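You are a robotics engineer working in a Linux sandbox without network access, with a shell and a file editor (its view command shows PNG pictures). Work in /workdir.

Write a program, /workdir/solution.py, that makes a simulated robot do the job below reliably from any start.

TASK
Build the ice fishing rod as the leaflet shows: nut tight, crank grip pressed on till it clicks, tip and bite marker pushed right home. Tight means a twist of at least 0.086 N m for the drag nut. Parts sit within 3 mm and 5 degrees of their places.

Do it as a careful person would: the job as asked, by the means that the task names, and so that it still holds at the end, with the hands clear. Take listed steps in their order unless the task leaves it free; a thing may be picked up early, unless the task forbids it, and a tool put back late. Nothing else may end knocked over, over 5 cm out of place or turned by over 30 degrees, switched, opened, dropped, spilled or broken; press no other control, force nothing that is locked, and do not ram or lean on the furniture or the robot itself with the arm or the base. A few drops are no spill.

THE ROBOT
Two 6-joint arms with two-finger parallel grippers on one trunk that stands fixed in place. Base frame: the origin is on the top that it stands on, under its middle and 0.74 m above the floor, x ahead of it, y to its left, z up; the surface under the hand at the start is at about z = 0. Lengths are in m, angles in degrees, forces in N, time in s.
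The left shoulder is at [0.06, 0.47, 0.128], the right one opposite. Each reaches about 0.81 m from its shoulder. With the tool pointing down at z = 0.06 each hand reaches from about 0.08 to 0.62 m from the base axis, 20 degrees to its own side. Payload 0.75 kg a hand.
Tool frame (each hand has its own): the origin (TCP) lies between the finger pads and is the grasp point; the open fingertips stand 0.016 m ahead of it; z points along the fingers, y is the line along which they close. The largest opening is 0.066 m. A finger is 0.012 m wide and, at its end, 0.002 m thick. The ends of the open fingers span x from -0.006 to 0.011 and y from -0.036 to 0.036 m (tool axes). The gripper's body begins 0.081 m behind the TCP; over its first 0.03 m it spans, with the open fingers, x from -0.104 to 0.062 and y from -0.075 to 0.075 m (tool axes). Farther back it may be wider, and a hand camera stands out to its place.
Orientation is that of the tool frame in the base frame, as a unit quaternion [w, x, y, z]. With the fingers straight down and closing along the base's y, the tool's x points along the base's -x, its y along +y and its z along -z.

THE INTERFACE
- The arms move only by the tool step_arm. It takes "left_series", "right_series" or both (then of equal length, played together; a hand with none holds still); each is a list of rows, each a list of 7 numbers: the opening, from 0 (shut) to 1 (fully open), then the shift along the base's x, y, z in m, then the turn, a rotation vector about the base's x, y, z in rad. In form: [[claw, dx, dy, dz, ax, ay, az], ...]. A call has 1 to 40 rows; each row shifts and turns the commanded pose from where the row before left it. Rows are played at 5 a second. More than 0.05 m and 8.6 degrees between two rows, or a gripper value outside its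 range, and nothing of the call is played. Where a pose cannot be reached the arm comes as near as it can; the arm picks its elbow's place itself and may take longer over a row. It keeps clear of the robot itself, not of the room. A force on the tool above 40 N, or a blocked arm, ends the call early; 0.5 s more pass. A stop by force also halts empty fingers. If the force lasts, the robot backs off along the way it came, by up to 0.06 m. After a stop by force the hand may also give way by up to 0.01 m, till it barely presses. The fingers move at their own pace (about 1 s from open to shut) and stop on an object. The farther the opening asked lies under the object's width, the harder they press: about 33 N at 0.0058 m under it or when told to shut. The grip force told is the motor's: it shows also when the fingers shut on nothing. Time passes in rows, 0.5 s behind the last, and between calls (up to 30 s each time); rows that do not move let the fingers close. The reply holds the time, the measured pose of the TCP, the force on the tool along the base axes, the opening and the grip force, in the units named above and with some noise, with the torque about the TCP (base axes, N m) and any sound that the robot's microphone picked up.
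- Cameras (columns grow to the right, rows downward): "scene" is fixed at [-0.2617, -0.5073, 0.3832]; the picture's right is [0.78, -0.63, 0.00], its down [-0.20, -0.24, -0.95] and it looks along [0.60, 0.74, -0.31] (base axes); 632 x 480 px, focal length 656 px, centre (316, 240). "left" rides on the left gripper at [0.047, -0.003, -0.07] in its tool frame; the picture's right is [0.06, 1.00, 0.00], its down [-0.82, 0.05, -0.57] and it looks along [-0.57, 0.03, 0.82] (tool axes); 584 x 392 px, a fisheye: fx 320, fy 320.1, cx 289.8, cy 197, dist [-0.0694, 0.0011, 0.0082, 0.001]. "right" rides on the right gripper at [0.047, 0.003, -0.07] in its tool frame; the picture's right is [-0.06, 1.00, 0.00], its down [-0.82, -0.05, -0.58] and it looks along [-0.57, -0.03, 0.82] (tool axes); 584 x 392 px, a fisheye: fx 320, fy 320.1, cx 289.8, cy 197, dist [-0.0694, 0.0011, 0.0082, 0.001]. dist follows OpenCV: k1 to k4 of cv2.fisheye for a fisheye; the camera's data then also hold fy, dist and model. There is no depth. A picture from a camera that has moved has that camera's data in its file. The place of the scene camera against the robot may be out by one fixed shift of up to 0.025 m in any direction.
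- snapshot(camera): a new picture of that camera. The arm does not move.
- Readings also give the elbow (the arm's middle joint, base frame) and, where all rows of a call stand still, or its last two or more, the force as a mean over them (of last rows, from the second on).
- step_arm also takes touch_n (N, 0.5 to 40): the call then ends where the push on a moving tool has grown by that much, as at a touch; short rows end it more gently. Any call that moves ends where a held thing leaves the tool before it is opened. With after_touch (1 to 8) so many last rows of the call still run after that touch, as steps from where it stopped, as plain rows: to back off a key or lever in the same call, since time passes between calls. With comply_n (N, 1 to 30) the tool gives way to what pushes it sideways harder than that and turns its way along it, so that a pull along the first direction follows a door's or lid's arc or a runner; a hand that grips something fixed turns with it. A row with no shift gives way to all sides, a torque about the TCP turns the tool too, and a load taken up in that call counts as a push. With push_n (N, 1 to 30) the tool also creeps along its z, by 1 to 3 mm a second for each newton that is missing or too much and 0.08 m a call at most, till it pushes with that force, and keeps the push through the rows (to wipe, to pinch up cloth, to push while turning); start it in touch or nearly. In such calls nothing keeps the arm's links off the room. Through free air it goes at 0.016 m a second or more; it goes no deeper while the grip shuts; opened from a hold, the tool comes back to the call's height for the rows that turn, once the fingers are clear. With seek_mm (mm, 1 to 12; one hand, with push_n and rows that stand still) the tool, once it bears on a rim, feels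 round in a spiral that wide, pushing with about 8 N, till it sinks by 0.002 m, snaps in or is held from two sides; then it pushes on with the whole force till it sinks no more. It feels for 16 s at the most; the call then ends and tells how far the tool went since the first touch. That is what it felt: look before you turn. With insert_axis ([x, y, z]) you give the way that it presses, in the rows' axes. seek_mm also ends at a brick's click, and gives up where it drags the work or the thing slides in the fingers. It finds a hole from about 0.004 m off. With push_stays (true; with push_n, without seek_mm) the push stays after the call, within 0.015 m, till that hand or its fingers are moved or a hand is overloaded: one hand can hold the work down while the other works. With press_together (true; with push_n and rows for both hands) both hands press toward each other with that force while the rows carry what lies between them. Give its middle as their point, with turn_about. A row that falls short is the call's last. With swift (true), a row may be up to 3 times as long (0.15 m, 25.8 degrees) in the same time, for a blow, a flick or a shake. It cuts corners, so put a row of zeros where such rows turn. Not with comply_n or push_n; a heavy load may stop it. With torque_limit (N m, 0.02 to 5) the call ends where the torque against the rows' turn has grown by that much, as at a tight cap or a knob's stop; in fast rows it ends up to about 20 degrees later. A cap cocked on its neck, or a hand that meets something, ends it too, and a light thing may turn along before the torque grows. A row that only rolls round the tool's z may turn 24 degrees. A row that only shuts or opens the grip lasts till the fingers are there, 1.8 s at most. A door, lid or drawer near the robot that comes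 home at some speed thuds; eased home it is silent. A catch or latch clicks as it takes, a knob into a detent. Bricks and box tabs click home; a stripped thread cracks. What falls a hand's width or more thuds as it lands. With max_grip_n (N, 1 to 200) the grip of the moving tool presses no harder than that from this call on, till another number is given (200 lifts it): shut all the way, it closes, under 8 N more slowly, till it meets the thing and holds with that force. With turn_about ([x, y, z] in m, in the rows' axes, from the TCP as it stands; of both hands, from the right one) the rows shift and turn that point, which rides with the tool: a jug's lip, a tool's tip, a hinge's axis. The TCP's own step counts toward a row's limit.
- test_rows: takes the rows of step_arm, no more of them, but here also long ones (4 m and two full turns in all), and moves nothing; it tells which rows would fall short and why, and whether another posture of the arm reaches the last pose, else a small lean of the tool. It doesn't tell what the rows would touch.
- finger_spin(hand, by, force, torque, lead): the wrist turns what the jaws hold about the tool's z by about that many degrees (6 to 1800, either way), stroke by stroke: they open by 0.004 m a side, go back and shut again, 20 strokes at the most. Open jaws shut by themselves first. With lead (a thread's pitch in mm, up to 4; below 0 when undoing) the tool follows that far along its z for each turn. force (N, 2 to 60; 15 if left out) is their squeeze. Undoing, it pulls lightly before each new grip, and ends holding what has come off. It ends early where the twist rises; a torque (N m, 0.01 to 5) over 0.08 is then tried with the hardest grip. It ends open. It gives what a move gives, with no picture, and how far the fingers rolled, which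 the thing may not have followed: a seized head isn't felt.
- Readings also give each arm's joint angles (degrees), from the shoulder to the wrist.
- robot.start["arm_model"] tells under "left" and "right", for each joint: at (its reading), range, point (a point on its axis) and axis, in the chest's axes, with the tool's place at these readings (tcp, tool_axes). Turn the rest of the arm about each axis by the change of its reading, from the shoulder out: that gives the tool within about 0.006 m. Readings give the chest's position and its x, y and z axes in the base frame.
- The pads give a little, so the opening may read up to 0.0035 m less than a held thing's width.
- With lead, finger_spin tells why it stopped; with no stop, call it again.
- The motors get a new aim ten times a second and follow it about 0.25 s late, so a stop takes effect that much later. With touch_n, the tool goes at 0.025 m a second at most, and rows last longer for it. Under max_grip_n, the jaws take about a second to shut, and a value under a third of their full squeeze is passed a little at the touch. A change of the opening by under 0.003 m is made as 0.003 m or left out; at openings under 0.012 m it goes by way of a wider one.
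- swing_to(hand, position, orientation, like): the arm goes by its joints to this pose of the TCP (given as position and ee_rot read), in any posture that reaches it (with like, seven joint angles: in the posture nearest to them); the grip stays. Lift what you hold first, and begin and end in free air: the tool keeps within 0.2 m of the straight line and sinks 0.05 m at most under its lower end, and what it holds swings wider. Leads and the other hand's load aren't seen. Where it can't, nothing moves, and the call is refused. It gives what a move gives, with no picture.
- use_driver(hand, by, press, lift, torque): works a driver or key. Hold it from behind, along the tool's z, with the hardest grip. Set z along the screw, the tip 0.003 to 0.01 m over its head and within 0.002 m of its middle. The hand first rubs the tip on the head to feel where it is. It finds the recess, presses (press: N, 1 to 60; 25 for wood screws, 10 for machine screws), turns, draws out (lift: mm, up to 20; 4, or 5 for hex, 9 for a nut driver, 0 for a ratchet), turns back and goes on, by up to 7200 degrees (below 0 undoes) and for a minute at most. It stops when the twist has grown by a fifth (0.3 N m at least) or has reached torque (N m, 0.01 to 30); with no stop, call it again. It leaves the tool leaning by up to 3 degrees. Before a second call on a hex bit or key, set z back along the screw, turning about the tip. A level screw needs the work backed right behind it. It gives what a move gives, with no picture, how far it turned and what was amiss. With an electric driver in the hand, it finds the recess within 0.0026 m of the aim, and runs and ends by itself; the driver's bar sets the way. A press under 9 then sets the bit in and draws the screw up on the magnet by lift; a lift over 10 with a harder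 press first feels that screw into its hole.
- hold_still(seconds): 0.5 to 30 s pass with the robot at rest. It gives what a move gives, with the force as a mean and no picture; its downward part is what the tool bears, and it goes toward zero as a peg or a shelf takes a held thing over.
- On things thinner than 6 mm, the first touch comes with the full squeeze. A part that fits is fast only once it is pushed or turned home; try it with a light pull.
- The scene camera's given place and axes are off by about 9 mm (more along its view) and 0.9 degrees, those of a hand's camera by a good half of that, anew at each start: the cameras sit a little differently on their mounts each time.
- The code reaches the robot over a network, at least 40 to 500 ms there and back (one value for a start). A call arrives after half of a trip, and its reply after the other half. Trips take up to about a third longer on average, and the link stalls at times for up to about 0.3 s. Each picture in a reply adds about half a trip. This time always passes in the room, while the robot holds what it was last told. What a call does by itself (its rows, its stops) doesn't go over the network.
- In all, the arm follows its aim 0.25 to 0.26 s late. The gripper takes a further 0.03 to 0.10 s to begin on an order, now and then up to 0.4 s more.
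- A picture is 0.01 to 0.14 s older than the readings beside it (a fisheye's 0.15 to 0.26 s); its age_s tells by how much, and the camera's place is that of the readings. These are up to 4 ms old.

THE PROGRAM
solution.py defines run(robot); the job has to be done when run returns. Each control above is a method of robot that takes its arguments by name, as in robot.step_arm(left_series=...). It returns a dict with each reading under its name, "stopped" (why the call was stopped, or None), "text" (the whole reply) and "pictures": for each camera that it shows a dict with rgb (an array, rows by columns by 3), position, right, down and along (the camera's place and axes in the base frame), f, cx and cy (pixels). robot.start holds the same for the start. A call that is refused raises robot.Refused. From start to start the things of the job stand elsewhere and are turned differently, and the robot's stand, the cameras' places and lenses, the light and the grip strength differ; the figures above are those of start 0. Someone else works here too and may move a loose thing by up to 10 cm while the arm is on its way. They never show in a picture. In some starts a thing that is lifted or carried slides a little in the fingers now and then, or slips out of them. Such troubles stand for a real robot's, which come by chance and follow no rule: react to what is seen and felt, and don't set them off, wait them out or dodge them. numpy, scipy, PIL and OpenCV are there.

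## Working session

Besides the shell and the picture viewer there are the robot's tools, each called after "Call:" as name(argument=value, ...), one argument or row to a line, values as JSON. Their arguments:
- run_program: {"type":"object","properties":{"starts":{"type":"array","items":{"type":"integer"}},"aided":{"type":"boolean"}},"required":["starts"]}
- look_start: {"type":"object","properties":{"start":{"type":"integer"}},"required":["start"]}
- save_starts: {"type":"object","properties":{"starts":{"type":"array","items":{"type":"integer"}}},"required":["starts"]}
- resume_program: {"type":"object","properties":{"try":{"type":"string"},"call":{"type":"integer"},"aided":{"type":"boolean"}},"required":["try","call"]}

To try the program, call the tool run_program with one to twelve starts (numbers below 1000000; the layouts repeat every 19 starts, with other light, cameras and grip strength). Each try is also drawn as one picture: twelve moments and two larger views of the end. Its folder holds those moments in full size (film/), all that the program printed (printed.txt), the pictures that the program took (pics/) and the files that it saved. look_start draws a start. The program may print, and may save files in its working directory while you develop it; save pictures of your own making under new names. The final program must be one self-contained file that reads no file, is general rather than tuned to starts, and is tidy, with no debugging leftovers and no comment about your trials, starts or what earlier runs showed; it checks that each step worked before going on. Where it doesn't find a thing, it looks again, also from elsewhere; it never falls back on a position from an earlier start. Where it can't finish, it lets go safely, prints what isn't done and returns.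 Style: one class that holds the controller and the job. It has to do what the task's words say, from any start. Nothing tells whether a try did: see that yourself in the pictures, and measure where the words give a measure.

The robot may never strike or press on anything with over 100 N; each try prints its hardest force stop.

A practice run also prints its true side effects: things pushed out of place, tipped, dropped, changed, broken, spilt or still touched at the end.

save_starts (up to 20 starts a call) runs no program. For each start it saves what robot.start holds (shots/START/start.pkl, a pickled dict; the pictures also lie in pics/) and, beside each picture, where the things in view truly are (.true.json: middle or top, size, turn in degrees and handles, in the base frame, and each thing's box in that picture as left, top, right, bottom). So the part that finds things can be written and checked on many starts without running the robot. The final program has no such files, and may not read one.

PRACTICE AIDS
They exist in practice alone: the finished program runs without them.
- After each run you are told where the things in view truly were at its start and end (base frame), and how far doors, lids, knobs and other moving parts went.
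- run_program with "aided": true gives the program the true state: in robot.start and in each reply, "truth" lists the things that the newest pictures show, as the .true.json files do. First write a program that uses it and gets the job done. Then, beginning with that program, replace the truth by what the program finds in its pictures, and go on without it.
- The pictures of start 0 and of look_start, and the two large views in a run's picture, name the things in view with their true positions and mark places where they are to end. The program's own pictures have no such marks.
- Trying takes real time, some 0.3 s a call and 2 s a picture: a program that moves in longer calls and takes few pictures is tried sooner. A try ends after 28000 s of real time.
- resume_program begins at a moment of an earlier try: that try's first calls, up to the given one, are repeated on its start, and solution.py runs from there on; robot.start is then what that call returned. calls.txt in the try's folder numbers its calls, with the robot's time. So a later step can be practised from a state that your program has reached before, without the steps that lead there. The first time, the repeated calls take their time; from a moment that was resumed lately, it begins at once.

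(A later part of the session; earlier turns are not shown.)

View /tmp/m0.png

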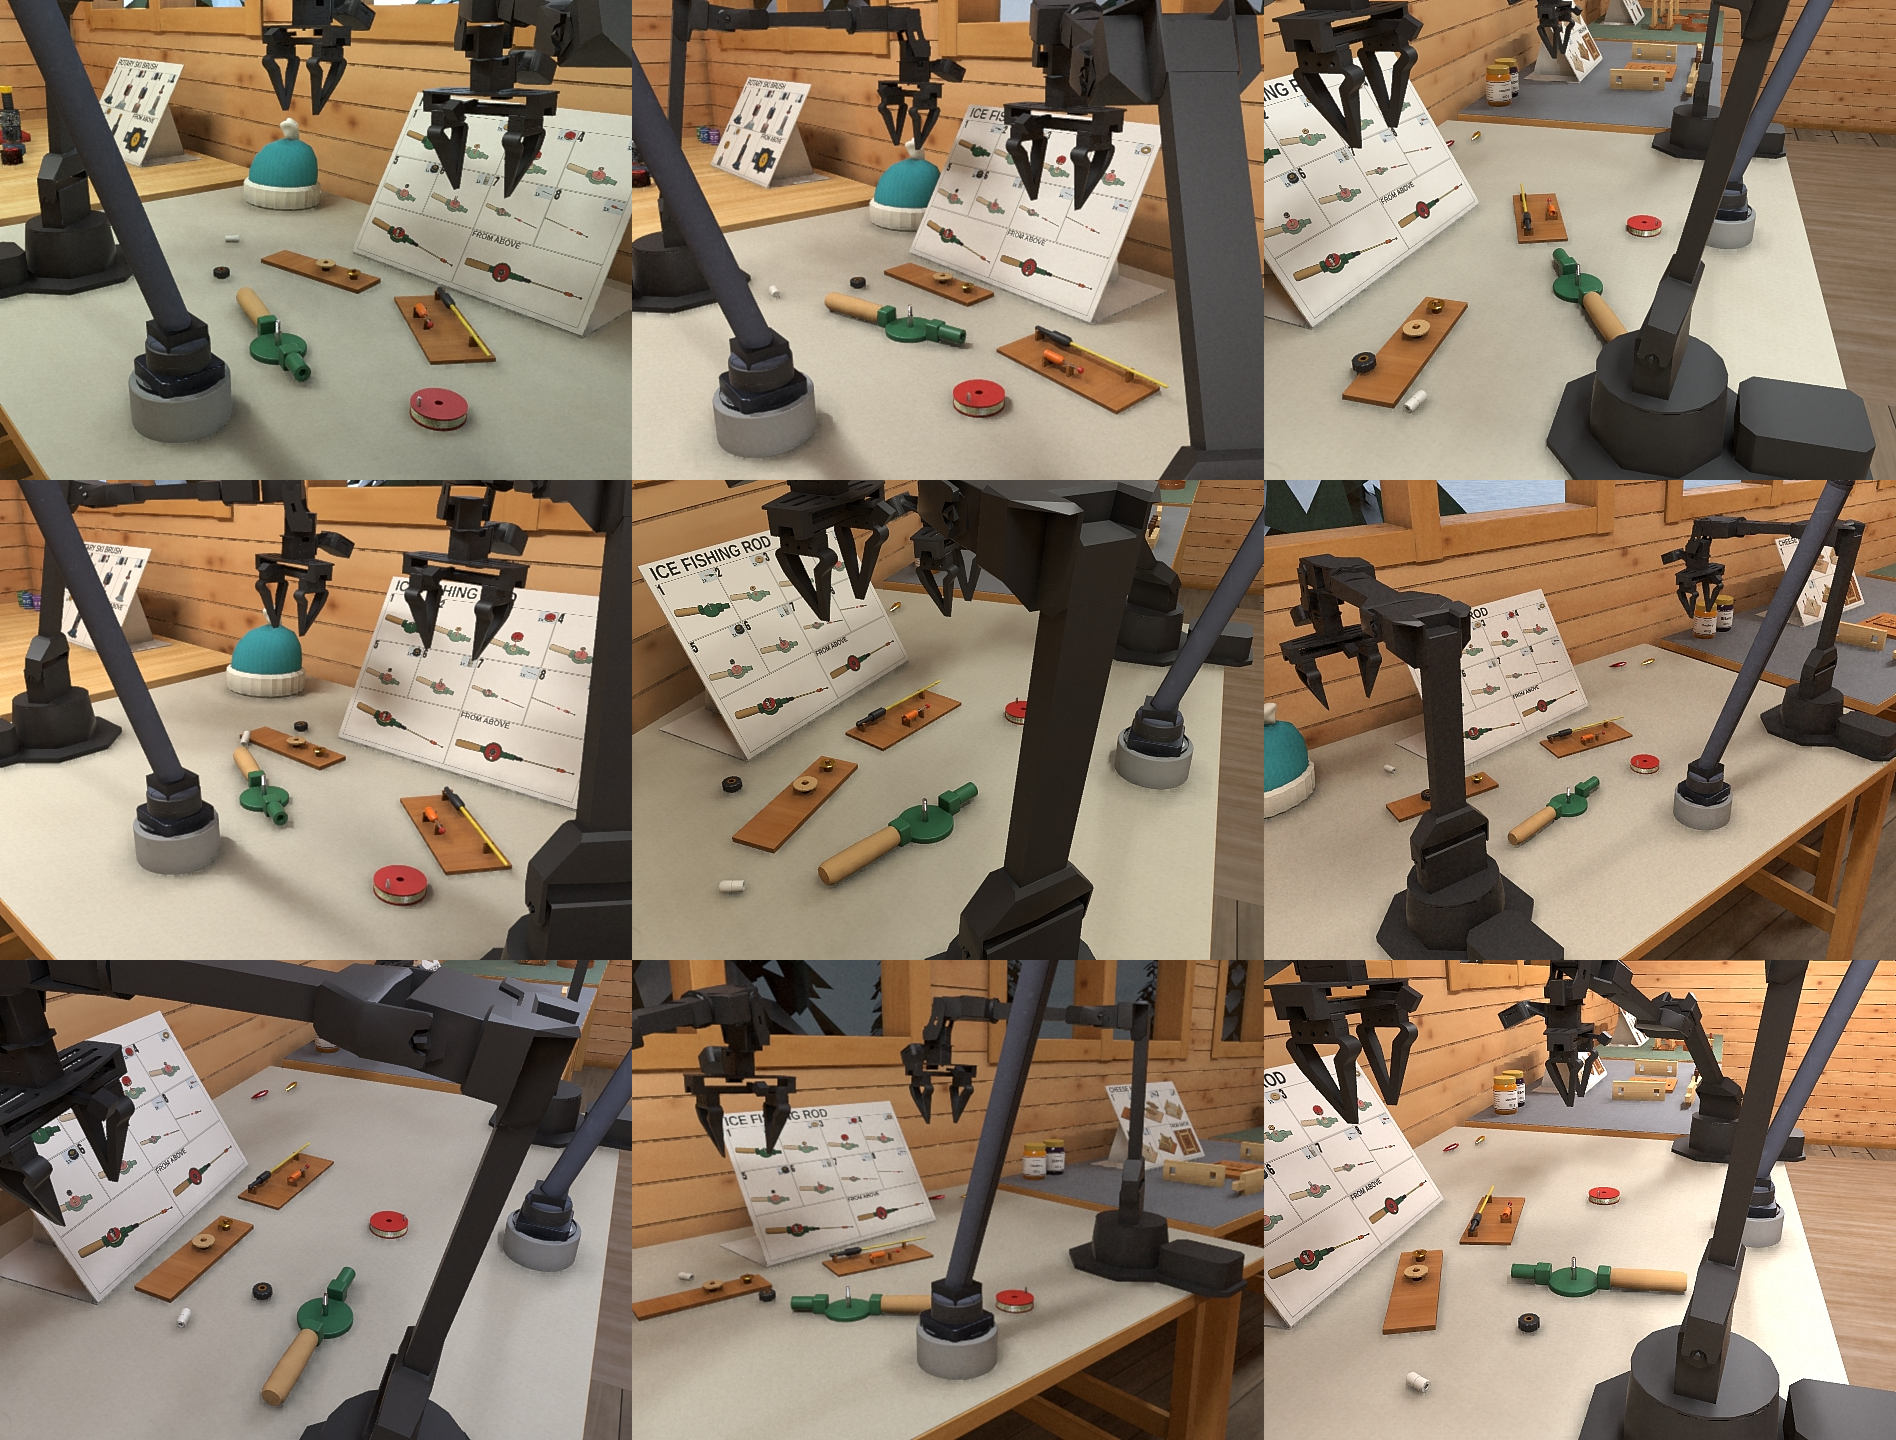

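```bash
cd /workdir; cat > lib0.py <<'E'
import numpy as np, pickle, os, time
from scipy.spatial.transform import Rotation as Rot
DOWN=np.diag([-1.,1,-1])
def q2R(q): return Rot.from_quat([q[1],q[2],q[3],q[0]]).as_matrix()
def R2q(R):
    q=Rot.from_matrix(R).as_quat(); return [float(q[3]),float(q[0]),float(q[1]),float(q[2])]
def rz(d): return Rot.from_euler('z',d,degrees=True).as_matrix()
def ry(d): return Rot.from_euler('y',d,degrees=True).as_matrix()
def rx(d): return Rot.from_euler('x',d,degrees=True).as_matrix()
class B:
    def __init__(s,robot):
        s.r=robot; s.last=robot.start
        s.p={h:np.array(robot.start[h+'_position']) for h in('left','right')}
        s.R={h:q2R(robot.start[h+'_ee_rot']) for h in('left','right')}
        s.g={'left':1.,'right':1.}
        s.n=0
    def go(s,h,p=None,R=None,g=None,step=0.04,rstep=8,hold=0,**kw):
        p=s.p[h] if p is None else np.array(p,float); R=s.R[h] if R is None else R
        if g is not None: s.g[h]=g
        d=p-s.p[h]; rv=Rot.from_matrix(R@s.R[h].T).as_rotvec()
        n=max(1,int(np.ceil(max(np.linalg.norm(d)/step,np.degrees(np.linalg.norm(rv))/rstep))))
        rows=[[s.g[h],*(d/n),*(rv/n)] for _ in range(n)]+[[s.g[h],0,0,0,0,0,0]]*hold
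        rows=[[float(x) for x in r] for r in rows]
        while rows:
            r=s.r.step_arm(**{h+'_series':rows[:40]},**kw); rows=rows[40:]
        s.p[h]=p; s.R[h]=R; s.last=r
        e=np.array(r[h+'_position'])-p; er=np.degrees(Rot.from_matrix(q2R(r[h+'_ee_rot'])@R.T).as_rotvec())
        print(h,'t',r['t'],'cmd',p.round(4),'err',(e*1000).round(1),er.round(1),'F',r[h+'_force'],'w',r[h+'_width'],r['stopped'],list(r.get('pictures',{})))
        return r
    def snap(s,c,tag=''):
        r=s.r.snapshot(camera=c)
        pickle.dump(r,open(f'snap{s.n:02d}_{c}{tag}.pkl','wb')); s.n+=1
        return r
E
cat lib0.py > solution.py; cat >> solution.py <<'E'
def run(robot):
    print(os.getcwd(), os.listdir('.'), os.path.exists('/workdir/lib0.py'), dir(robot))
    print(robot.start.get('truth'))
    b=B(robot)
    r=b.go('right',[0.25,-0.3,0.25],hold=2)
    print(r['text']); print({k:v for k,v in r.items() if k not in('text','pictures')})
    for y in (0.15,0.05,-0.05):
        b.go('left',[0.42,y,0.22],ry(-25)@DOWN,hold=3)
        r=b.snap('left')
    print(r['text']); print({k:v for k,v in r.items() if k not in('text','pictures')})
    for y in (-0.05,0.05,0.15):
        b.go('left',[0.42,y,0.12],ry(-25)@DOWN,hold=3)
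        r=b.snap('left')
    b.go('left',[0.3,0.2,0.2],DOWN)
    for p in ([0.365,0.19,0.07],[0.335,0.43,0.05],[0.229,0.296,0.05],[0.155,0.04,0.08],[0.35,-0.03,0.08]):
        b.go('left',p[:2]+[0.12],DOWN)
        b.go('left',p,DOWN,hold=3)
        b.snap('left')
        b.go('left',p[:2]+[0.12],DOWN)
    b.go('left',[0.3,0.2,0.2],DOWN)
    b.go('right',[0.203,-0.164,0.06],DOWN,hold=3)
    b.snap('right')
    b.snap('scene')
E
```

```text
(no output)
```

Call:
run_program(
  starts=[0],
  aided=true,
)

```text
start 0: the program ran to its end; ended at 40 s after 38 calls; force stops 0; side effects: none; picture: runs/003_start0/film.png
truly, at the start (base frame, m): rod handle middle [0.166, 0.079, 0.02], turned -108.0 degrees; cork washer middle [0.365, 0.205, 0.02], turned -79.0 degrees; red line spool middle [0.203, -0.164, 0.012], turned 157.0 degrees; brass washer middle [0.375, 0.151, 0.019], turned -79.0 degrees; yellow rod tip middle [0.371, -0.058, 0.02], turned -123.0 degrees; bite marker middle [0.339, -0.025, 0.02], turned -123.0 degrees; drag nut middle [0.229, 0.296, 0.007], turned -95.0 degrees; crank grip middle [0.335, 0.43, 0.006], turned 140.0 degrees; tip rest middle [0.36, -0.033, 0.011], turned -123.0 degrees; parts board middle [0.362, 0.219, 0.012], turned -79.0 degrees; leaflet middle [0.567, 0.046, 0.133], turned -88.0 degrees
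truly, at the end (base frame, m): rod handle middle [0.112, 0.15, 0.02], turned -94.0 degrees; cork washer middle [0.365, 0.205, 0.02], turned -79.0 degrees; red line spool middle [0.203, -0.164, 0.012], turned 157.0 degrees; brass washer middle [0.375, 0.151, 0.019], turned -79.0 degrees; yellow rod tip middle [0.371, -0.058, 0.02], turned -123.0 degrees; bite marker middle [0.339, -0.025, 0.02], turned -123.0 degrees; drag nut middle [0.229, 0.296, 0.007], turned -95.0 degrees; crank grip middle [0.335, 0.43, 0.006], turned 140.0 degrees; parts board middle [0.362, 0.219, 0.012], turned -79.0 degrees; tip rest middle [0.36, -0.033, 0.011], turned -123.0 degrees; leaflet middle [0.567, 0.046, 0.133], turned -88.0 degrees
w': -88.0, 'tilt': 0, 'foot_top_z': [0.0, 0.011]}, {'name': 'ice fishing lure', 'centre': [0.62, -0.37, 0.006], 'size': [0.056, 0.014, 0.011], 'yaw': -101.0, 'tilt': 0, 'foot_top_z': [0.0, 0.011]}]}
left t 9.1 cmd [ 0.42 -0.05  0.12] err [ -1.4  56.  -24.8] [ 2.1  1.1 -0.2] F [14.4, -26.3, 1.7] w 0.066 None []
left t 10.9 cmd [0.42 0.05 0.12] err [ -2.9  53.1 -16.6] [ 1.3  1.1 -0.2] F [10.9, -17.1, -0.1] w 0.066 None []
left t 12.8 cmd [0.42 0.15 0.12] err [-3.5 53.9 -9.9] [ 1.   0.9 -0.2] F [10.9, -12.1, -0.9] w 0.066 None []
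left t 14.2 cmd [0.3 0.2 0.2] err [-1.9 52.5 -8.9] [ 0.9  0.8 -0.3] F [-1.3, -1.0, -8.5] w 0.066 None []
left t 15.4 cmd [0.365 0.19  0.12 ] err [-8.  54.1  2.3] [-0.1  0.3 -0.1] F [-10.2, 8.1, -1.9] w 0.066 None []
left t 17.0 cmd [0.365 0.19  0.07 ] err [-1.9 53.1  6.3] [-0.6 -0.6  0.1] F [1.7, -2.2, 6.0] w 0.066 None []
left t 18.0 cmd [0.365 0.19  0.12 ] err [ -4.3  55.  -12.3] [0.8 1.4 0. ] F [-1.5, 0.7, -8.0] w 0.066 None []
left t 20.1 cmd [0.335 0.43  0.12 ] err [-0.8 51.7 -1.2] [-0.8  0.9 -0.1] F [13.4, 0.5, 1.9] w 0.066 None []
left t 21.7 cmd [0.335 0.43  0.05 ] err [-0.4 53.3  9. ] [-0.7 -0.7  0.1] F [2.3, -0.8, 7.5] w 0.066 None []
left t 22.7 cmd [0.335 0.43  0.12 ] err [-3.6 53.4 -6.2] [-1.   1.4  0. ] F [0.2, -0.1, -8.4] w 0.066 None []
left t 24.3 cmd [0.229 0.296 0.12 ] err [ 0.3 54.6  0.8] [-0.3  0.2  0.2] F [10.2, -6.3, 1.8] w 0.066 None []
left t 25.9 cmd [0.229 0.296 0.05 ] err [-0.2 53.   6. ] [-0.9 -0.8  0.1] F [1.6, -0.1, 6.5] w 0.066 None []
left t 26.9 cmd [0.229 0.296 0.12 ] err [-4.9 55.4 -4.2] [0.2 0.8 0. ] F [1.7, 0.7, -8.5] w 0.066 None []
left t 28.9 cmd [0.155 0.04  0.12 ] err [-1.4 56.6 -0.1] [-0.1 -0.3  0.1] F [-3.1, 13.1, -3.2] w 0.066 None []
left t 30.3 cmd [0.155 0.04  0.08 ] err [-2.6 51.7  5. ] [-0.7 -0.6  0.1] F [2.0, -2.2, 5.7] w 0.066 None []
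left t 31.1 cmd [0.155 0.04  0.12 ] err [ -3.8  56.  -14.6] [1.7 0.  0.1] F [-0.6, -0.3, -8.2] w 0.066 None []
left t 32.9 cmd [ 0.35 -0.03  0.12] err [-5.1 54.2 -1.4] [ 0.1 -0.3  0.1] F [-12.5, 18.5, -4.6] w 0.066 None []
left t 34.2 cmd [ 0.35 -0.03  0.08] err [-3.5 52.3  3.2] [-0.5 -0.6  0.1] F [2.6, -3.8, 5.4] w 0.066 None []
left t 35.1 cmd [ 0.35 -0.03  0.12] err [ -4.8  54.3 -11. ] [0.8 0.2 0.1] F [-10.0, 12.7, -4.8] w 0.066 None []
left t 37.0 cmd [0.3 0.2 0.2] err [ 0.6 49.3 -1.9] [0.3 0.3 0.1] F [8.5, -10.1, 2.9] w 0.066 None []
right t 39.4 cmd [ 0.203 -0.164  0.06 ] err [-0.9 -3.   8.1] [ 0.6 -0.3  0. ] F [-0.9, -3.2, 4.7] w 0.066 None []
```

```bash
cd /workdir; ls runs/003_start0 runs/003_start0/*/; cut -c1-700 runs/003_start0/printed.txt | head -70; cat runs/003_start0/calls.txt | cut -c1-200 | head -20
```

```text
runs/003_start0:
calls.txt
film
film.png
pics
printed.txt
snap00_left.pkl
snap01_left.pkl
snap02_left.pkl
snap03_left.pkl
snap04_left.pkl
snap05_left.pkl
snap06_left.pkl
snap07_left.pkl
snap08_left.pkl
snap09_left.pkl
snap10_left.pkl
snap11_right.pkl
snap12_scene.pkl
solution.py

runs/003_start0/film/:
00_0s.png
01_6s.png
02_11s.png
03_11s.png
04_17s.png
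05_23s.png
06_29s.png
07_34s.png
08_39s.png
09_39s.png
10_40s.png
11_40s.png

runs/003_start0/pics/:
000_left.json
000_left.png
000_right.json
000_right.png
000_scene.json
000_scene.png
003_left.json
003_left.png
006_left.json
006_left.png
008_left.json
008_left.png
010_left.json
010_left.png
012_left.json
012_left.png
015_left.json
015_left.png
020_left.json
020_left.png
024_left.json
024_left.png
029_left.json
029_left.png
034_left.json
034_left.png
039_left.json
039_left.png
044_right.json
044_right.png
045_scene.json
045_scene.png
/workdir/runs/003_start0 ['.link', 'solution.py', 'printed.txt', 'pics'] True ['Refused', '__class__', '__copy__', '__deepcopy__', '__delattr__', '__dict__', '__dir__', '__doc__', '__eq__', '__firstlineno__', '__format__', '__ge__', '__getattr__', '__getattribute__', '__getstate__', '__gt__', '__hash__', '__init__', '__init_subclass__', '__le__', '__lt__', '__module__', '__ne__', '__new__', '__reduce__', '__reduce_ex__', '__repr__', '__setattr__', '__sizeof__', '__static_attributes__', '__str__', '__subclasshook__', '__weakref__', '_answer', '_n', 'start']
[{'name': 'rod handle', 'centre': [0.166, 0.079, 0.02], 'size': [0.234, 0.07, 0.04], 'yaw': -108.0, 'tilt': 0, 'foot_top_z': [0.0, 0.041]}, {'name': 'cork washer', 'centre': [0.365, 0.205, 0.02], 'size': [0.032, 0.032, 0.003], 'yaw': -79.0, 'tilt': 0, 'foot_top_z': [0.018, 0.021]}, {'name': 'red line spool', 'centre': [0.203, -0.164, 0.012], 'size': [0.058, 0.058, 0.024], 'yaw': 157.0, 'tilt': 0, 'foot_top_z': [0.0, 0.025]}, {'name': 'brass washer', 'centre': [0.375, 0.151, 0.019], 'size': [0.022, 0.022, 0.002], 'yaw': -79.0, 'tilt': 0, 'foot_top_z': [0.018, 0.02]}, {'name': 'yellow rod tip', 'centre': [0.371, -0.058, 0.02], 'size': [0.2, 0.014, 0.014], 'yaw': -123.0, 'tilt': 9, 'foot_top_z'
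right t 2.2 cmd [ 0.25 -0.3   0.25] err [1.8 2.5 3.2] [ 0.2 -0.1  0.1] F [8.3, 8.6, 5.2] w 0.066 None []
t: 2.2
left_position: [0.303, 0.1856, 0.2764]
left_ee_rot: [-0.003, 0.0, 1.0, 0.006]
left_force: [0.9, 0.3, 0.0]
left_mean force: [0.38, 0.28, 0.42]
left_torque: [-0.01, 0.03, -0.02]
left_width: 0.066
left_gripper_force: 0.1
left_joint angles: [49.6, 4.2, 0.0, 75.5, -0.2, 101.0, 49.5]
left_elbow: [0.1128, 0.4082, 0.4228]
right_position: [0.2518, -0.2975, 0.2532]
right_ee_rot: [-0.004, -0.001, 1.0, -0.003]
right_force: [8.3, 8.6, 5.2]
right_mean force: [7.11, 7.93, 4.44]
right_torque: [0.17, -0.28, -0.06]
right_width: 0.066
right_gripper_force: 0.0
right_joint angles: [41.8, -18.6, 0.0, 104.5, 0.1, 94.7, 41.7]
right_elbow: [0.031, -0.4962, 0.4311]
right joints allow a turn about the tool's z of: [130.0, -210.0]
chest position: [0.0001, 0.0, 0.1279]
chest axes: [[1.0, 0.0, 0.0], [0.0, 1.0, 0.0], [0.0, 0.0, 1.0]]
{'stopped': None, 't': 2.2, 'left_position': [0.303, 0.1856, 0.2764], 'left_ee_rot': [-0.003, 0.0, 1.0, 0.006], 'left_force': [0.9, 0.3, 0.0], 'left_mean force': [0.38, 0.28, 0.42], 'left_torque': [-0.01, 0.03, -0.02], 'left_width': 0.066, 'left_gripper_force': 0.1, 'left_joint angles': [49.6, 4.2, 0.0, 75.5, -0.2, 101.0, 49.5], 'left_elbow': [0.1128, 0.4082, 0.4228], 'right_position': [0.2518, -0.2975, 0.2532], 'right_ee_rot': [-0.004, -0.001, 1.0, -0.003], 'right_force': [8.3, 8.6, 5.2], 'right_mean force': [7.11, 7.93, 4.44], 'right_torque': [0.17, -0.28, -0.06], 'right_width': 0.066, 'right_gripper_force': 0.0, 'right_joint angles': [41.8, -18.6, 0.0, 104.5, 0.1, 94.7, 41.7], 'right_elbo
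left t 4.1 cmd [0.42 0.15 0.22] err [-2.8  1.   3.3] [-0.6  0.  -0.8] F [0.2, -2.7, 6.3] w 0.066 None []
left t 6.0 cmd [0.42 0.05 0.22] err [-0.9  3.7 -2.1] [ 0.3  0.  -0.4] F [-12.5, 19.8, -9.7] w 0.066 None []
left t 7.1 cmd [ 0.42 -0.05  0.22] err [ 0.  54.2 -1.7] [ 0.2 -0.1 -0.2] F [-4.6, 9.6, -1.9] w 0.066 None []
taken
{'stopped': None, 'taken': '', 'truth': [{'name': 'rod handle', 'centre': [0.166, 0.079, 0.02], 'size': [0.234, 0.07, 0.04], 'yaw': -108.0, 'tilt': 0, 'foot_top_z': [0.0, 0.041]}, {'name': 'cork washer', 'centre': [0.365, 0.205, 0.02], 'size': [0.032, 0.032, 0.003], 'yaw': -79.0, 'tilt': 0, 'foot_top_z': [0.018, 0.021]}, {'name': 'red line spool', 'centre': [0.203, -0.164, 0.012], 'size': [0.058, 0.058, 0.024], 'yaw': 157.0, 'tilt': 0, 'foot_top_z': [0.0, 0.025]}, {'name': 'brass washer', 'centre': [0.375, 0.151, 0.019], 'size': [0.022, 0.022, 0.002], 'yaw': -79.0, 'tilt': 0, 'foot_top_z': [0.018, 0.02]}, {'name': 'yellow rod tip', 'centre': [0.371, -0.058, 0.02], 'size': [0.2, 0.014, 0.014]
left t 9.1 cmd [ 0.42 -0.05  0.12] err [ -1.4  56.  -24.8] [ 2.1  1.1 -0.2] F [14.4, -26.3, 1.7] w 0.066 None []
left t 10.9 cmd [0.42 0.05 0.12] err [ -2.9  53.1 -16.6] [ 1.3  1.1 -0.2] F [10.9, -17.1, -0.1] w 0.066 None []
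left t 12.8 cmd [0.42 0.15 0.12] err [-3.5 53.9 -9.9] [ 1.   0.9 -0.2] F [10.9, -12.1, -0.9] w 0.066 None []
left t 14.2 cmd [0.3 0.2 0.2] err [-1.9 52.5 -8.9] [ 0.9  0.8 -0.3] F [-1.3, -1.0, -8.5] w 0.066 None []
left t 15.4 cmd [0.365 0.19  0.12 ] err [-8.  54.1  2.3] [-0.1  0.3 -0.1] F [-10.2, 8.1, -1.9] w 0.066 None []
left t 17.0 cmd [0.365 0.19  0.07 ] err [-1.9 53.1  6.3] [-0.6 -0.6  0.1] F [1.7, -2.2, 6.0] w 0.066 None []
left t 18.0 cmd [0.365 0.19  0.12 ] err [ -4.3  55.  -12.3] [0.8 1.4 0. ] F [-1.5, 0.7, -8.0] w 0.066 None []
left t 20.1 cmd [0.335 0.43  0.12 ] err [-0.8 51.7 -1.2] [-0.8  0.9 -0.1] F [13.4, 0.5, 1.9] w 0.066 None []
left t 21.7 cmd [0.335 0.43  0.05 ] err [-0.4 53.3  9. ] [-0.7 -0.7  0.1] F [2.3, -0.8, 7.5] w 0.066 None []
left t 22.7 cmd [0.335 0.43  0.12 ] err [-3.6 53.4 -6.2] [-1.   1.4  0. ] F [0.2, -0.1, -8.4] w 0.066 None []
left t 24.3 cmd [0.229 0.296 0.12 ] err [ 0.3 54.6  0.8] [-0.3  0.2  0.2] F [10.2, -6.3, 1.8] w 0.066 None []
left t 25.9 cmd [0.229 0.296 0.05 ] err [-0.2 53.   6. ] [-0.9 -0.8  0.1] F [1.6, -0.1, 6.5] w 0.066 None []
left t 26.9 cmd [0.229 0.296 0.12 ] err [-4.9 55.4 -4.2] [0.2 0.8 0. ] F [1.7, 0.7, -8.5] w 0.066 None []
left t 28.9 cmd [0.155 0.04  0.12 ] err [-1.4 56.6 -0.1] [-0.1 -0.3  0.1] F [-3.1, 13.1, -3.2] w 0.066 None []
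left t 30.3 cmd [0.155 0.04  0.08 ] err [-2.6 51.7  5. ] [-0.7 -0.6  0.1] F [2.0, -2.2, 5.7] w 0.066 None []
left t 31.1 cmd [0.155 0.04  0.12 ] err [ -3.8  56.  -14.6] [1.7 0.  0.1] F [-0.6, -0.3, -8.2] w 0.066 None []
left t 32.9 cmd [ 0.35 -0.03  0.12] err [-5.1 54.2 -1.4] [ 0.1 -0.3  0.1] F [-12.5, 18.5, -4.6] w 0.066 None []
left t 34.2 cmd [ 0.35 -0.03  0.08] err [-3.5 52.3  3.2] [-0.5 -0.6  0.1] F [2.6, -3.8, 5.4] w 0.066 None []
left t 35.1 cmd [ 0.35 -0.03  0.12] err [ -4.8  54.3 -11. ] [0.8 0.2 0.1] F [-10.0, 12.7, -4.8] w 0.066 None []
left t 37.0 cmd [0.3 0.2 0.2] err [ 0.6 49.3 -1.9] [0.3 0.3 0.1] F [8.5, -10.1, 2.9] w 0.066 None []
right t 39.4 cmd [ 0.203 -0.164  0.06 ] err [-0.9 -3.   8.1] [ 0.6 -0.3  0. ] F [-0.9, -3.2, 4.7] w 0.066 None []
1 2.2 s step_arm
2 4.1 s step_arm
3 4.2 s snapshot
4 6.0 s step_arm
5 6.0 s snapshot
6 7.1 s step_arm
7 7.1 s snapshot
8 9.1 s step_arm
9 9.1 s snapshot
10 10.9 s step_arm
11 11.0 s snapshot
12 12.8 s step_arm
13 12.8 s snapshot
14 14.2 s step_arm
15 15.4 s step_arm
16 17.0 s step_arm
17 17.0 s snapshot
18 18.0 s step_arm
19 20.1 s step_arm
20 21.7 s step_arm
```

View /workdir/runs/003_start0/film.png

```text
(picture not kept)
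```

```bash
cd /workdir; cat > mont.py <<'E'
import sys
from PIL import Image, ImageDraw
# usage: mont.py out cols scale rot files...
out,cols,scale,rot=sys.argv[1],int(sys.argv[2]),float(sys.argv[3]),int(sys.argv[4])
fs=sys.argv[5:]
ims=[Image.open(f).convert('RGB') for f in fs]
if rot: ims=[i.rotate(rot) for i in ims]
ims=[i.resize((int(i.width*scale),int(i.height*scale)),Image.LANCZOS) for i in ims]
w=max(i.width for i in ims);h=max(i.height for i in ims)
M=Image.new('RGB',(w*cols,h*((len(ims)+cols-1)//cols)))
for k,i in enumerate(ims):
    ImageDraw.Draw(i).text((3,3),fs[k].split('/')[-1],fill=(255,255,0))
    M.paste(i,((k%cols)*w,(k//cols)*h))
M.save(out)
E
cd runs/003_start0/pics; python3 /workdir/mont.py /tmp/a.png 2 1.7 180 003_left.png 006_left.png 012_left.png 010_left.png;  python3 /workdir/mont.py /tmp/b.png 3 1.1 0 020_left.png 024_left.png 029_left.png 034_left.png 039_left.png 044_right.png
```

```text
(no output)
```

View /tmp/a.png

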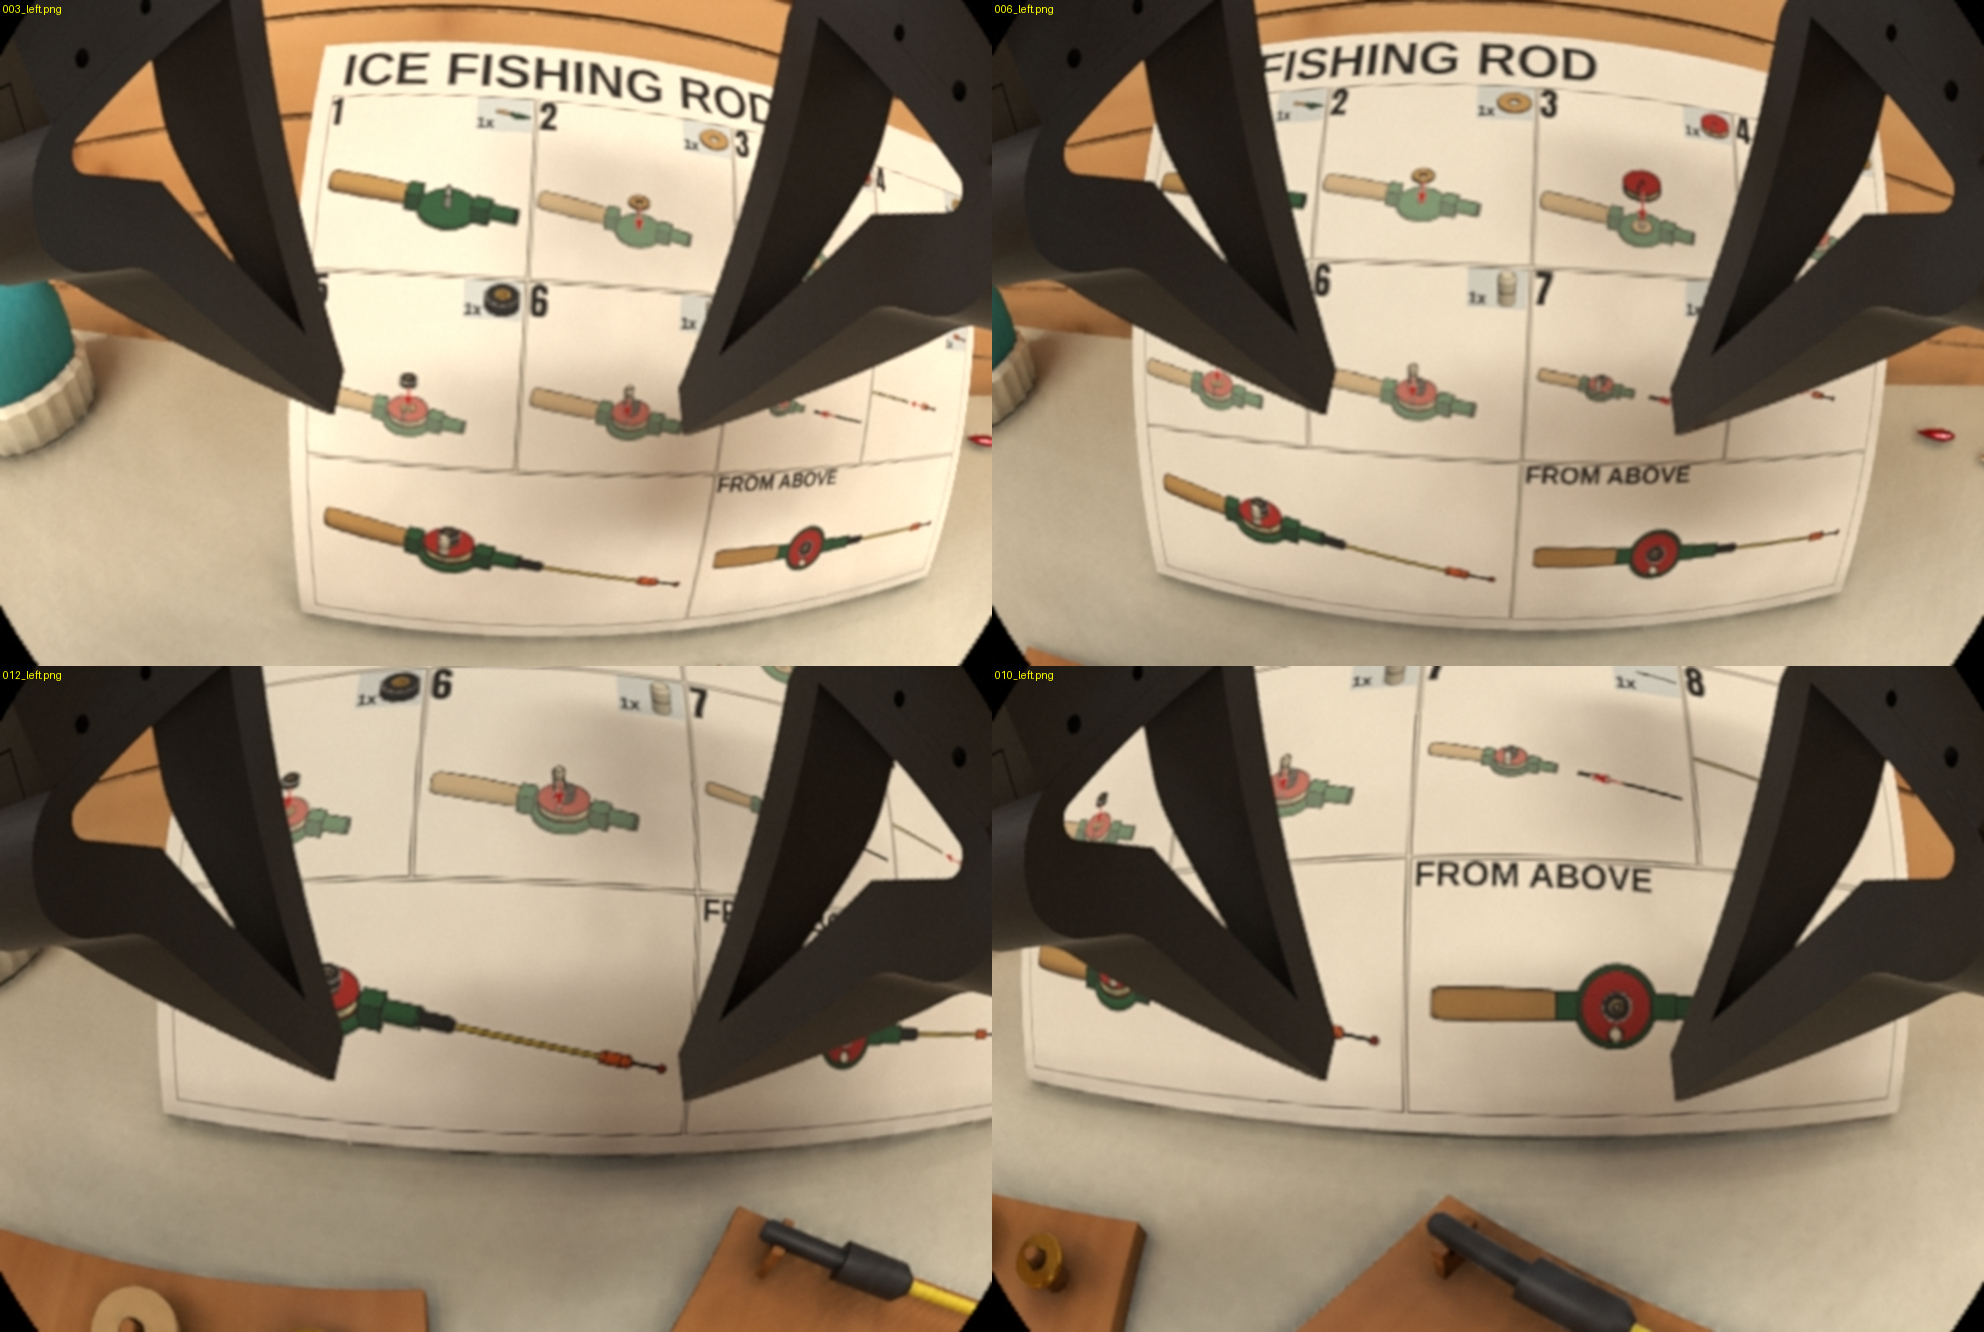

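View /tmp/b.png

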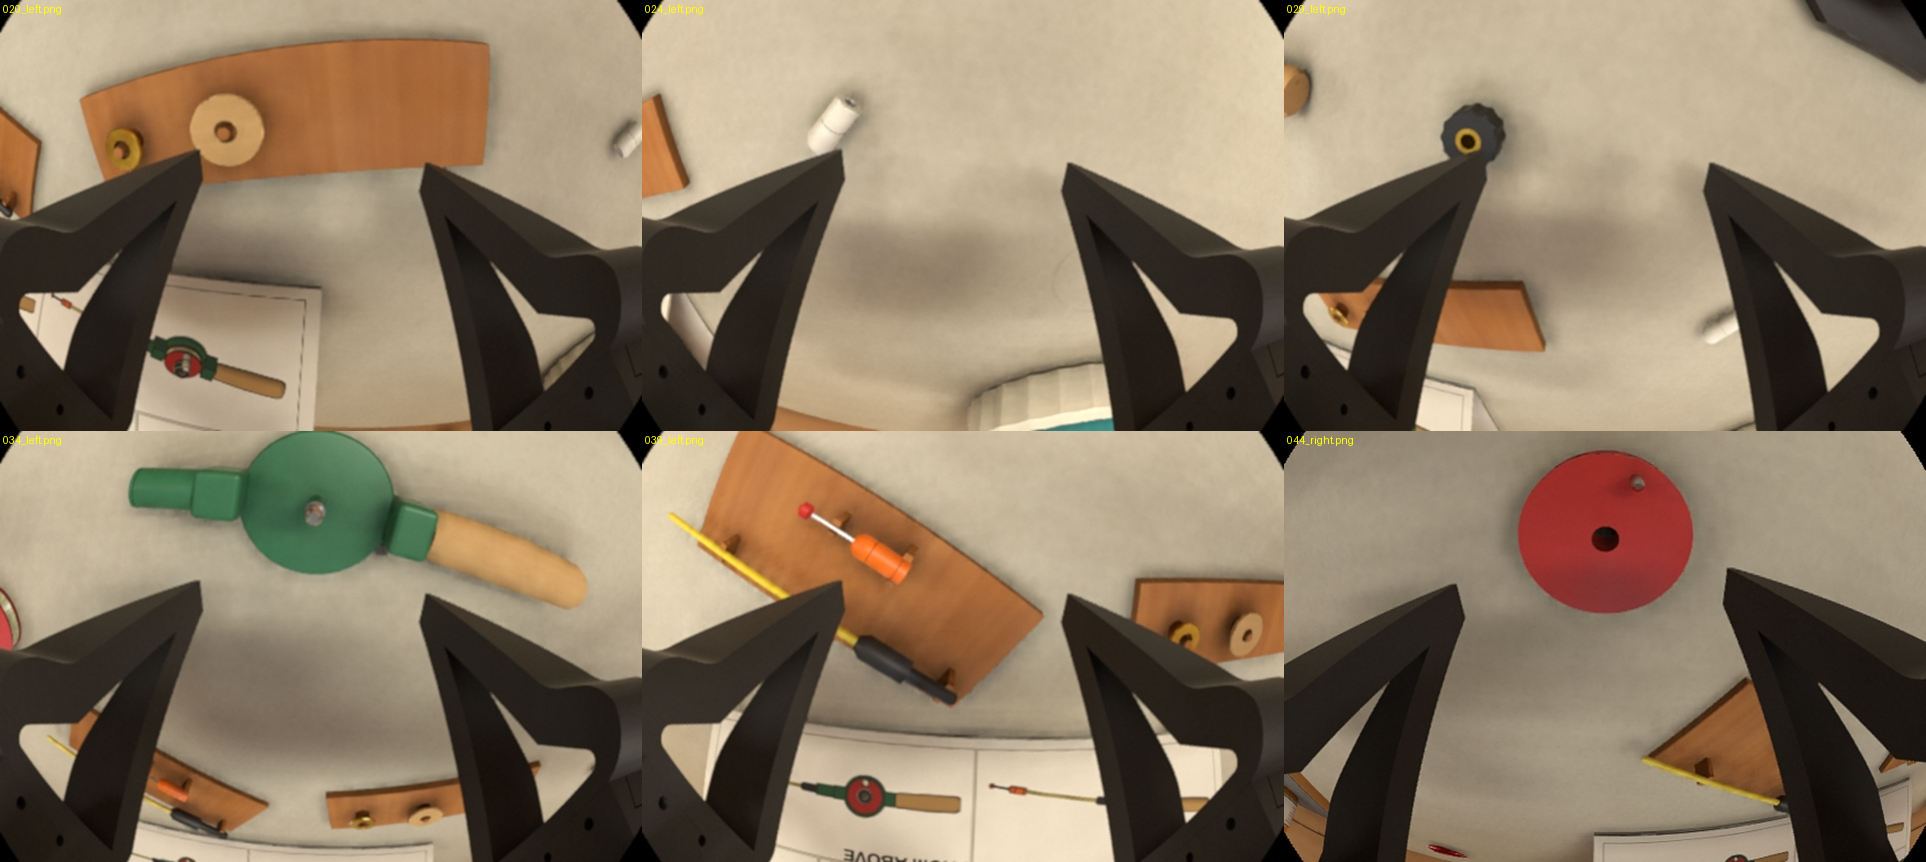

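```bash
cd /workdir; cat > lib0.py <<'E'
import numpy as np, pickle, os, time
from scipy.spatial.transform import Rotation as Rot
np.set_printoptions(suppress=True,linewidth=200)
DOWN=np.diag([-1.,1,-1])
def q2R(q): return Rot.from_quat([q[1],q[2],q[3],q[0]]).as_matrix()
def R2q(R):
    q=Rot.from_matrix(R).as_quat(); return [float(q[3]),float(q[0]),float(q[1]),float(q[2])]
def rz(d): return Rot.from_euler('z',d,degrees=True).as_matrix()
def ry(d): return Rot.from_euler('y',d,degrees=True).as_matrix()
def rx(d): return Rot.from_euler('x',d,degrees=True).as_matrix()
class B:
    def __init__(s,robot):
        s.r=robot; s.last=robot.start
        s.p={h:np.array(robot.start[h+'_position']) for h in('left','right')}
        s.R={h:q2R(robot.start[h+'_ee_rot']) for h in('left','right')}
        s.g={'left':1.,'right':1.}
        s.n=0; s.log=[]; s.quiet=False
    def go(s,h,p=None,R=None,g=None,step=0.04,rstep=8,hold=0,tag='',**kw):
        p=s.p[h] if p is None else np.array(p,float); R=s.R[h] if R is None else R
        if g is not None: s.g[h]=g
        d=p-s.p[h]; rv=Rot.from_matrix(R@s.R[h].T).as_rotvec()
        n=max(1,int(np.ceil(max(np.linalg.norm(d)/step,np.degrees(np.linalg.norm(rv))/rstep))))
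        rows=[[s.g[h],*(d/n),*(rv/n)] for _ in range(n)]+[[s.g[h],0,0,0,0,0,0]]*hold
        rows=[[float(x) for x in r] for r in rows]
        while rows:
            r=s.r.step_arm(**{h+'_series':rows[:40]},**kw); rows=rows[40:]
        s.p[h]=p; s.R[h]=R; s.last=r
        s.log.append(dict(h=h,p=p,R=R,r=r,tag=tag))
        e=np.array(r[h+'_position'])-p; er=np.degrees(Rot.from_matrix(q2R(r[h+'_ee_rot'])@R.T).as_rotvec())
        extra=[l for l in r['text'].split('\n') if not l.startswith(('t:','left_','right_','chest','left joints','right joints'))]
        if not s.quiet or extra or r['stopped']: print(h,'t',r['t'],'cmd',p.round(4),'err',(e*1000).round(1),er.round(1),'F',r[h+'_force'],'w',r[h+'_width'],r['stopped'],extra)
        return r
    def snap(s,c,tag=''):
        r=s.r.snapshot(camera=c); r['last']=s.last; r['tag']=tag
        pickle.dump(r,open(f'snap{s.n:03d}_{c}{tag}.pkl','wb')); s.n+=1
        return r
    def save(s): pickle.dump(dict(start=s.r.start,log=s.log),open('log.pkl','wb'))
E
cat lib0.py > solution.py; cat >> solution.py <<'E'
def run(robot):
    b=B(robot); b.quiet=True
    b.go('right',[0.25,-0.3,0.25],DOWN,hold=2)
    for base in ([0.22,0.03,0.1],[0.35,0.35,0.1]):
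        b.go('left',base,DOWN,hold=2)
        for ax in range(3):
            for sg,n in ((1,8),(-1,16),(1,8)):
                for k in range(n):
                    d=np.zeros(3); d[ax]=sg*0.002
                    b.go('left',b.p['left']+d,tag=f'ax{ax}')
        for rf in (rx,ry,rz):
            for sg,n in ((1,4),(-1,8),(1,4)):
                for k in range(n):
                    b.go('left',R=rf(sg*0.7)@b.R['left'],tag='rot')
        for k in range(3):
            r=robot.hold_still(seconds=2); print(r['left_position'],r['left_force'],r['left_torque'])
    rng=np.random.default_rng(0)
    for k in range(30):
        b.go('left',np.array([0.25,0.15,0.14])+rng.uniform(-1,1,3)*[0.06,0.1,0.03],rz(rng.uniform(-30,30))@ry(rng.uniform(-10,10))@rx(rng.uniform(-10,10))@DOWN,tag='rand',hold=int(k%2)*3)
    b.save()
E
```

```text
(no output)
```

Call:
run_program(
  starts=[0,1],
)

```text
start 0: the program ran to its end; ended at 295 s after 327 calls; force stops 0; side effects: none; picture: runs/004_start0/film.png
truly, at the start (base frame, m): rod handle middle [0.166, 0.079, 0.02], turned -108.0 degrees; cork washer middle [0.365, 0.205, 0.02], turned -79.0 degrees; red line spool middle [0.203, -0.164, 0.012], turned 157.0 degrees; brass washer middle [0.375, 0.151, 0.019], turned -79.0 degrees; yellow rod tip middle [0.371, -0.058, 0.02], turned -123.0 degrees; bite marker middle [0.339, -0.025, 0.02], turned -123.0 degrees; drag nut middle [0.229, 0.296, 0.007], turned -95.0 degrees; crank grip middle [0.335, 0.43, 0.006], turned 140.0 degrees; tip rest middle [0.36, -0.033, 0.011], turned -123.0 degrees; parts board middle [0.362, 0.219, 0.012], turned -79.0 degrees; leaflet middle [0.567, 0.046, 0.133], turned -88.0 degrees
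truly, at the end (base frame, m): rod handle middle [0.124, 0.011, 0.02], turned -103.0 degrees; cork washer middle [0.365, 0.205, 0.02], turned -79.0 degrees; red line spool middle [0.203, -0.164, 0.012], turned 157.0 degrees; brass washer middle [0.375, 0.151, 0.019], turned -79.0 degrees; yellow rod tip middle [0.371, -0.058, 0.02], turned -123.0 degrees; bite marker middle [0.339, -0.025, 0.02], turned -123.0 degrees; drag nut middle [0.229, 0.296, 0.007], turned -95.0 degrees; crank grip middle [0.335, 0.43, 0.006], turned 140.0 degrees; parts board middle [0.362, 0.219, 0.012], turned -79.0 degrees; tip rest middle [0.36, -0.033, 0.011], turned -123.0 degrees; leaflet middle [0.567, 0.046, 0.133], turned -88.0 degrees; ice fishing lure middle [0.58, -0.45, 0.006], turned -88.0 degrees; ice fishing lure middle [0.62, -0.37, 0.006], turned -101.0 degrees
[0.2176, 0.0339, 0.095] [-2.6, 6.2, -2.6] [0.09, -0.03, -0.01]
[0.2177, 0.0339, 0.095] [-3.7, 7.5, -2.7] [0.07, -0.03, -0.05]
[0.2177, 0.0339, 0.095] [-2.3, 6.9, -2.7] [0.1, -0.04, 0.02]
[0.3457, 0.3524, 0.1025] [-2.6, 0.8, 0.6] [0.16, 0.21, -0.02]
[0.3457, 0.3524, 0.1025] [-2.1, 0.1, 0.9] [0.15, 0.19, -0.08]
[0.3457, 0.3524, 0.1025] [-2.7, 0.7, 0.7] [0.16, 0.25, -0.09]

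start 1: the program ran to its end; ended at 435 s after 327 calls; force stops 0; side effects: none; picture: runs/004_start1/film.png
truly, at the start (base frame, m): rod handle middle [0.242, 0.128, 0.02], turned -72.0 degrees; cork washer middle [0.39, 0.199, 0.02], turned -85.0 degrees; red line spool middle [0.203, -0.101, 0.012], turned -161.0 degrees; brass washer middle [0.395, 0.144, 0.019], turned -85.0 degrees; yellow rod tip middle [0.364, -0.133, 0.02], turned -90.0 degrees; bite marker middle [0.32, -0.122, 0.02], turned -90.0 degrees; drag nut middle [0.285, 0.288, 0.007], turned 32.0 degrees; crank grip middle [0.165, 0.341, 0.006], turned 77.0 degrees; tip rest middle [0.342, -0.118, 0.011], turned -90.0 degrees; leaflet middle [0.549, 0.165, 0.133], turned -88.0 degrees; woolly hat middle [0.571, 0.548, 0.093], turned -75.0 degrees; parts board middle [0.389, 0.214, 0.012], turned -85.0 degrees
truly, at the end (base frame, m): rod handle middle [0.242, 0.128, 0.02], turned -72.0 degrees; cork washer middle [0.39, 0.199, 0.02], turned -85.0 degrees; red line spool middle [0.203, -0.101, 0.012], turned -161.0 degrees; brass washer middle [0.395, 0.144, 0.019], turned -85.0 degrees; yellow rod tip middle [0.364, -0.133, 0.02], turned -90.0 degrees; bite marker middle [0.32, -0.122, 0.02], turned -90.0 degrees; drag nut middle [0.285, 0.288, 0.007], turned 32.0 degrees; crank grip middle [0.165, 0.341, 0.006], turned 77.0 degrees; parts board middle [0.389, 0.214, 0.012], turned -85.0 degrees; leaflet middle [0.549, 0.165, 0.133], turned -88.0 degrees; tip rest middle [0.342, -0.118, 0.011], turned -90.0 degrees; woolly hat middle [0.571, 0.548, 0.093], turned -75.0 degrees
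[0.2188, 0.0329, 0.099] [-2.5, 8.5, -1.9] [-0.39, -0.06, -0.01]
[0.2188, 0.0329, 0.099] [-2.1, 8.3, -3.4] [-0.38, -0.02, -0.02]
[0.2188, 0.0329, 0.099] [-3.0, 8.6, -2.9] [-0.38, -0.04, -0.01]
[0.3458, 0.3521, 0.1037] [-3.7, 0.4, 0.7] [0.12, 0.21, -0.03]
[0.3458, 0.3521, 0.1037] [-2.1, 1.0, 0.9] [0.2, 0.2, -0.08]
[0.3458, 0.3521, 0.1037] [-2.5, 1.2, -0.2] [0.14, 0.21, -0.06]
```

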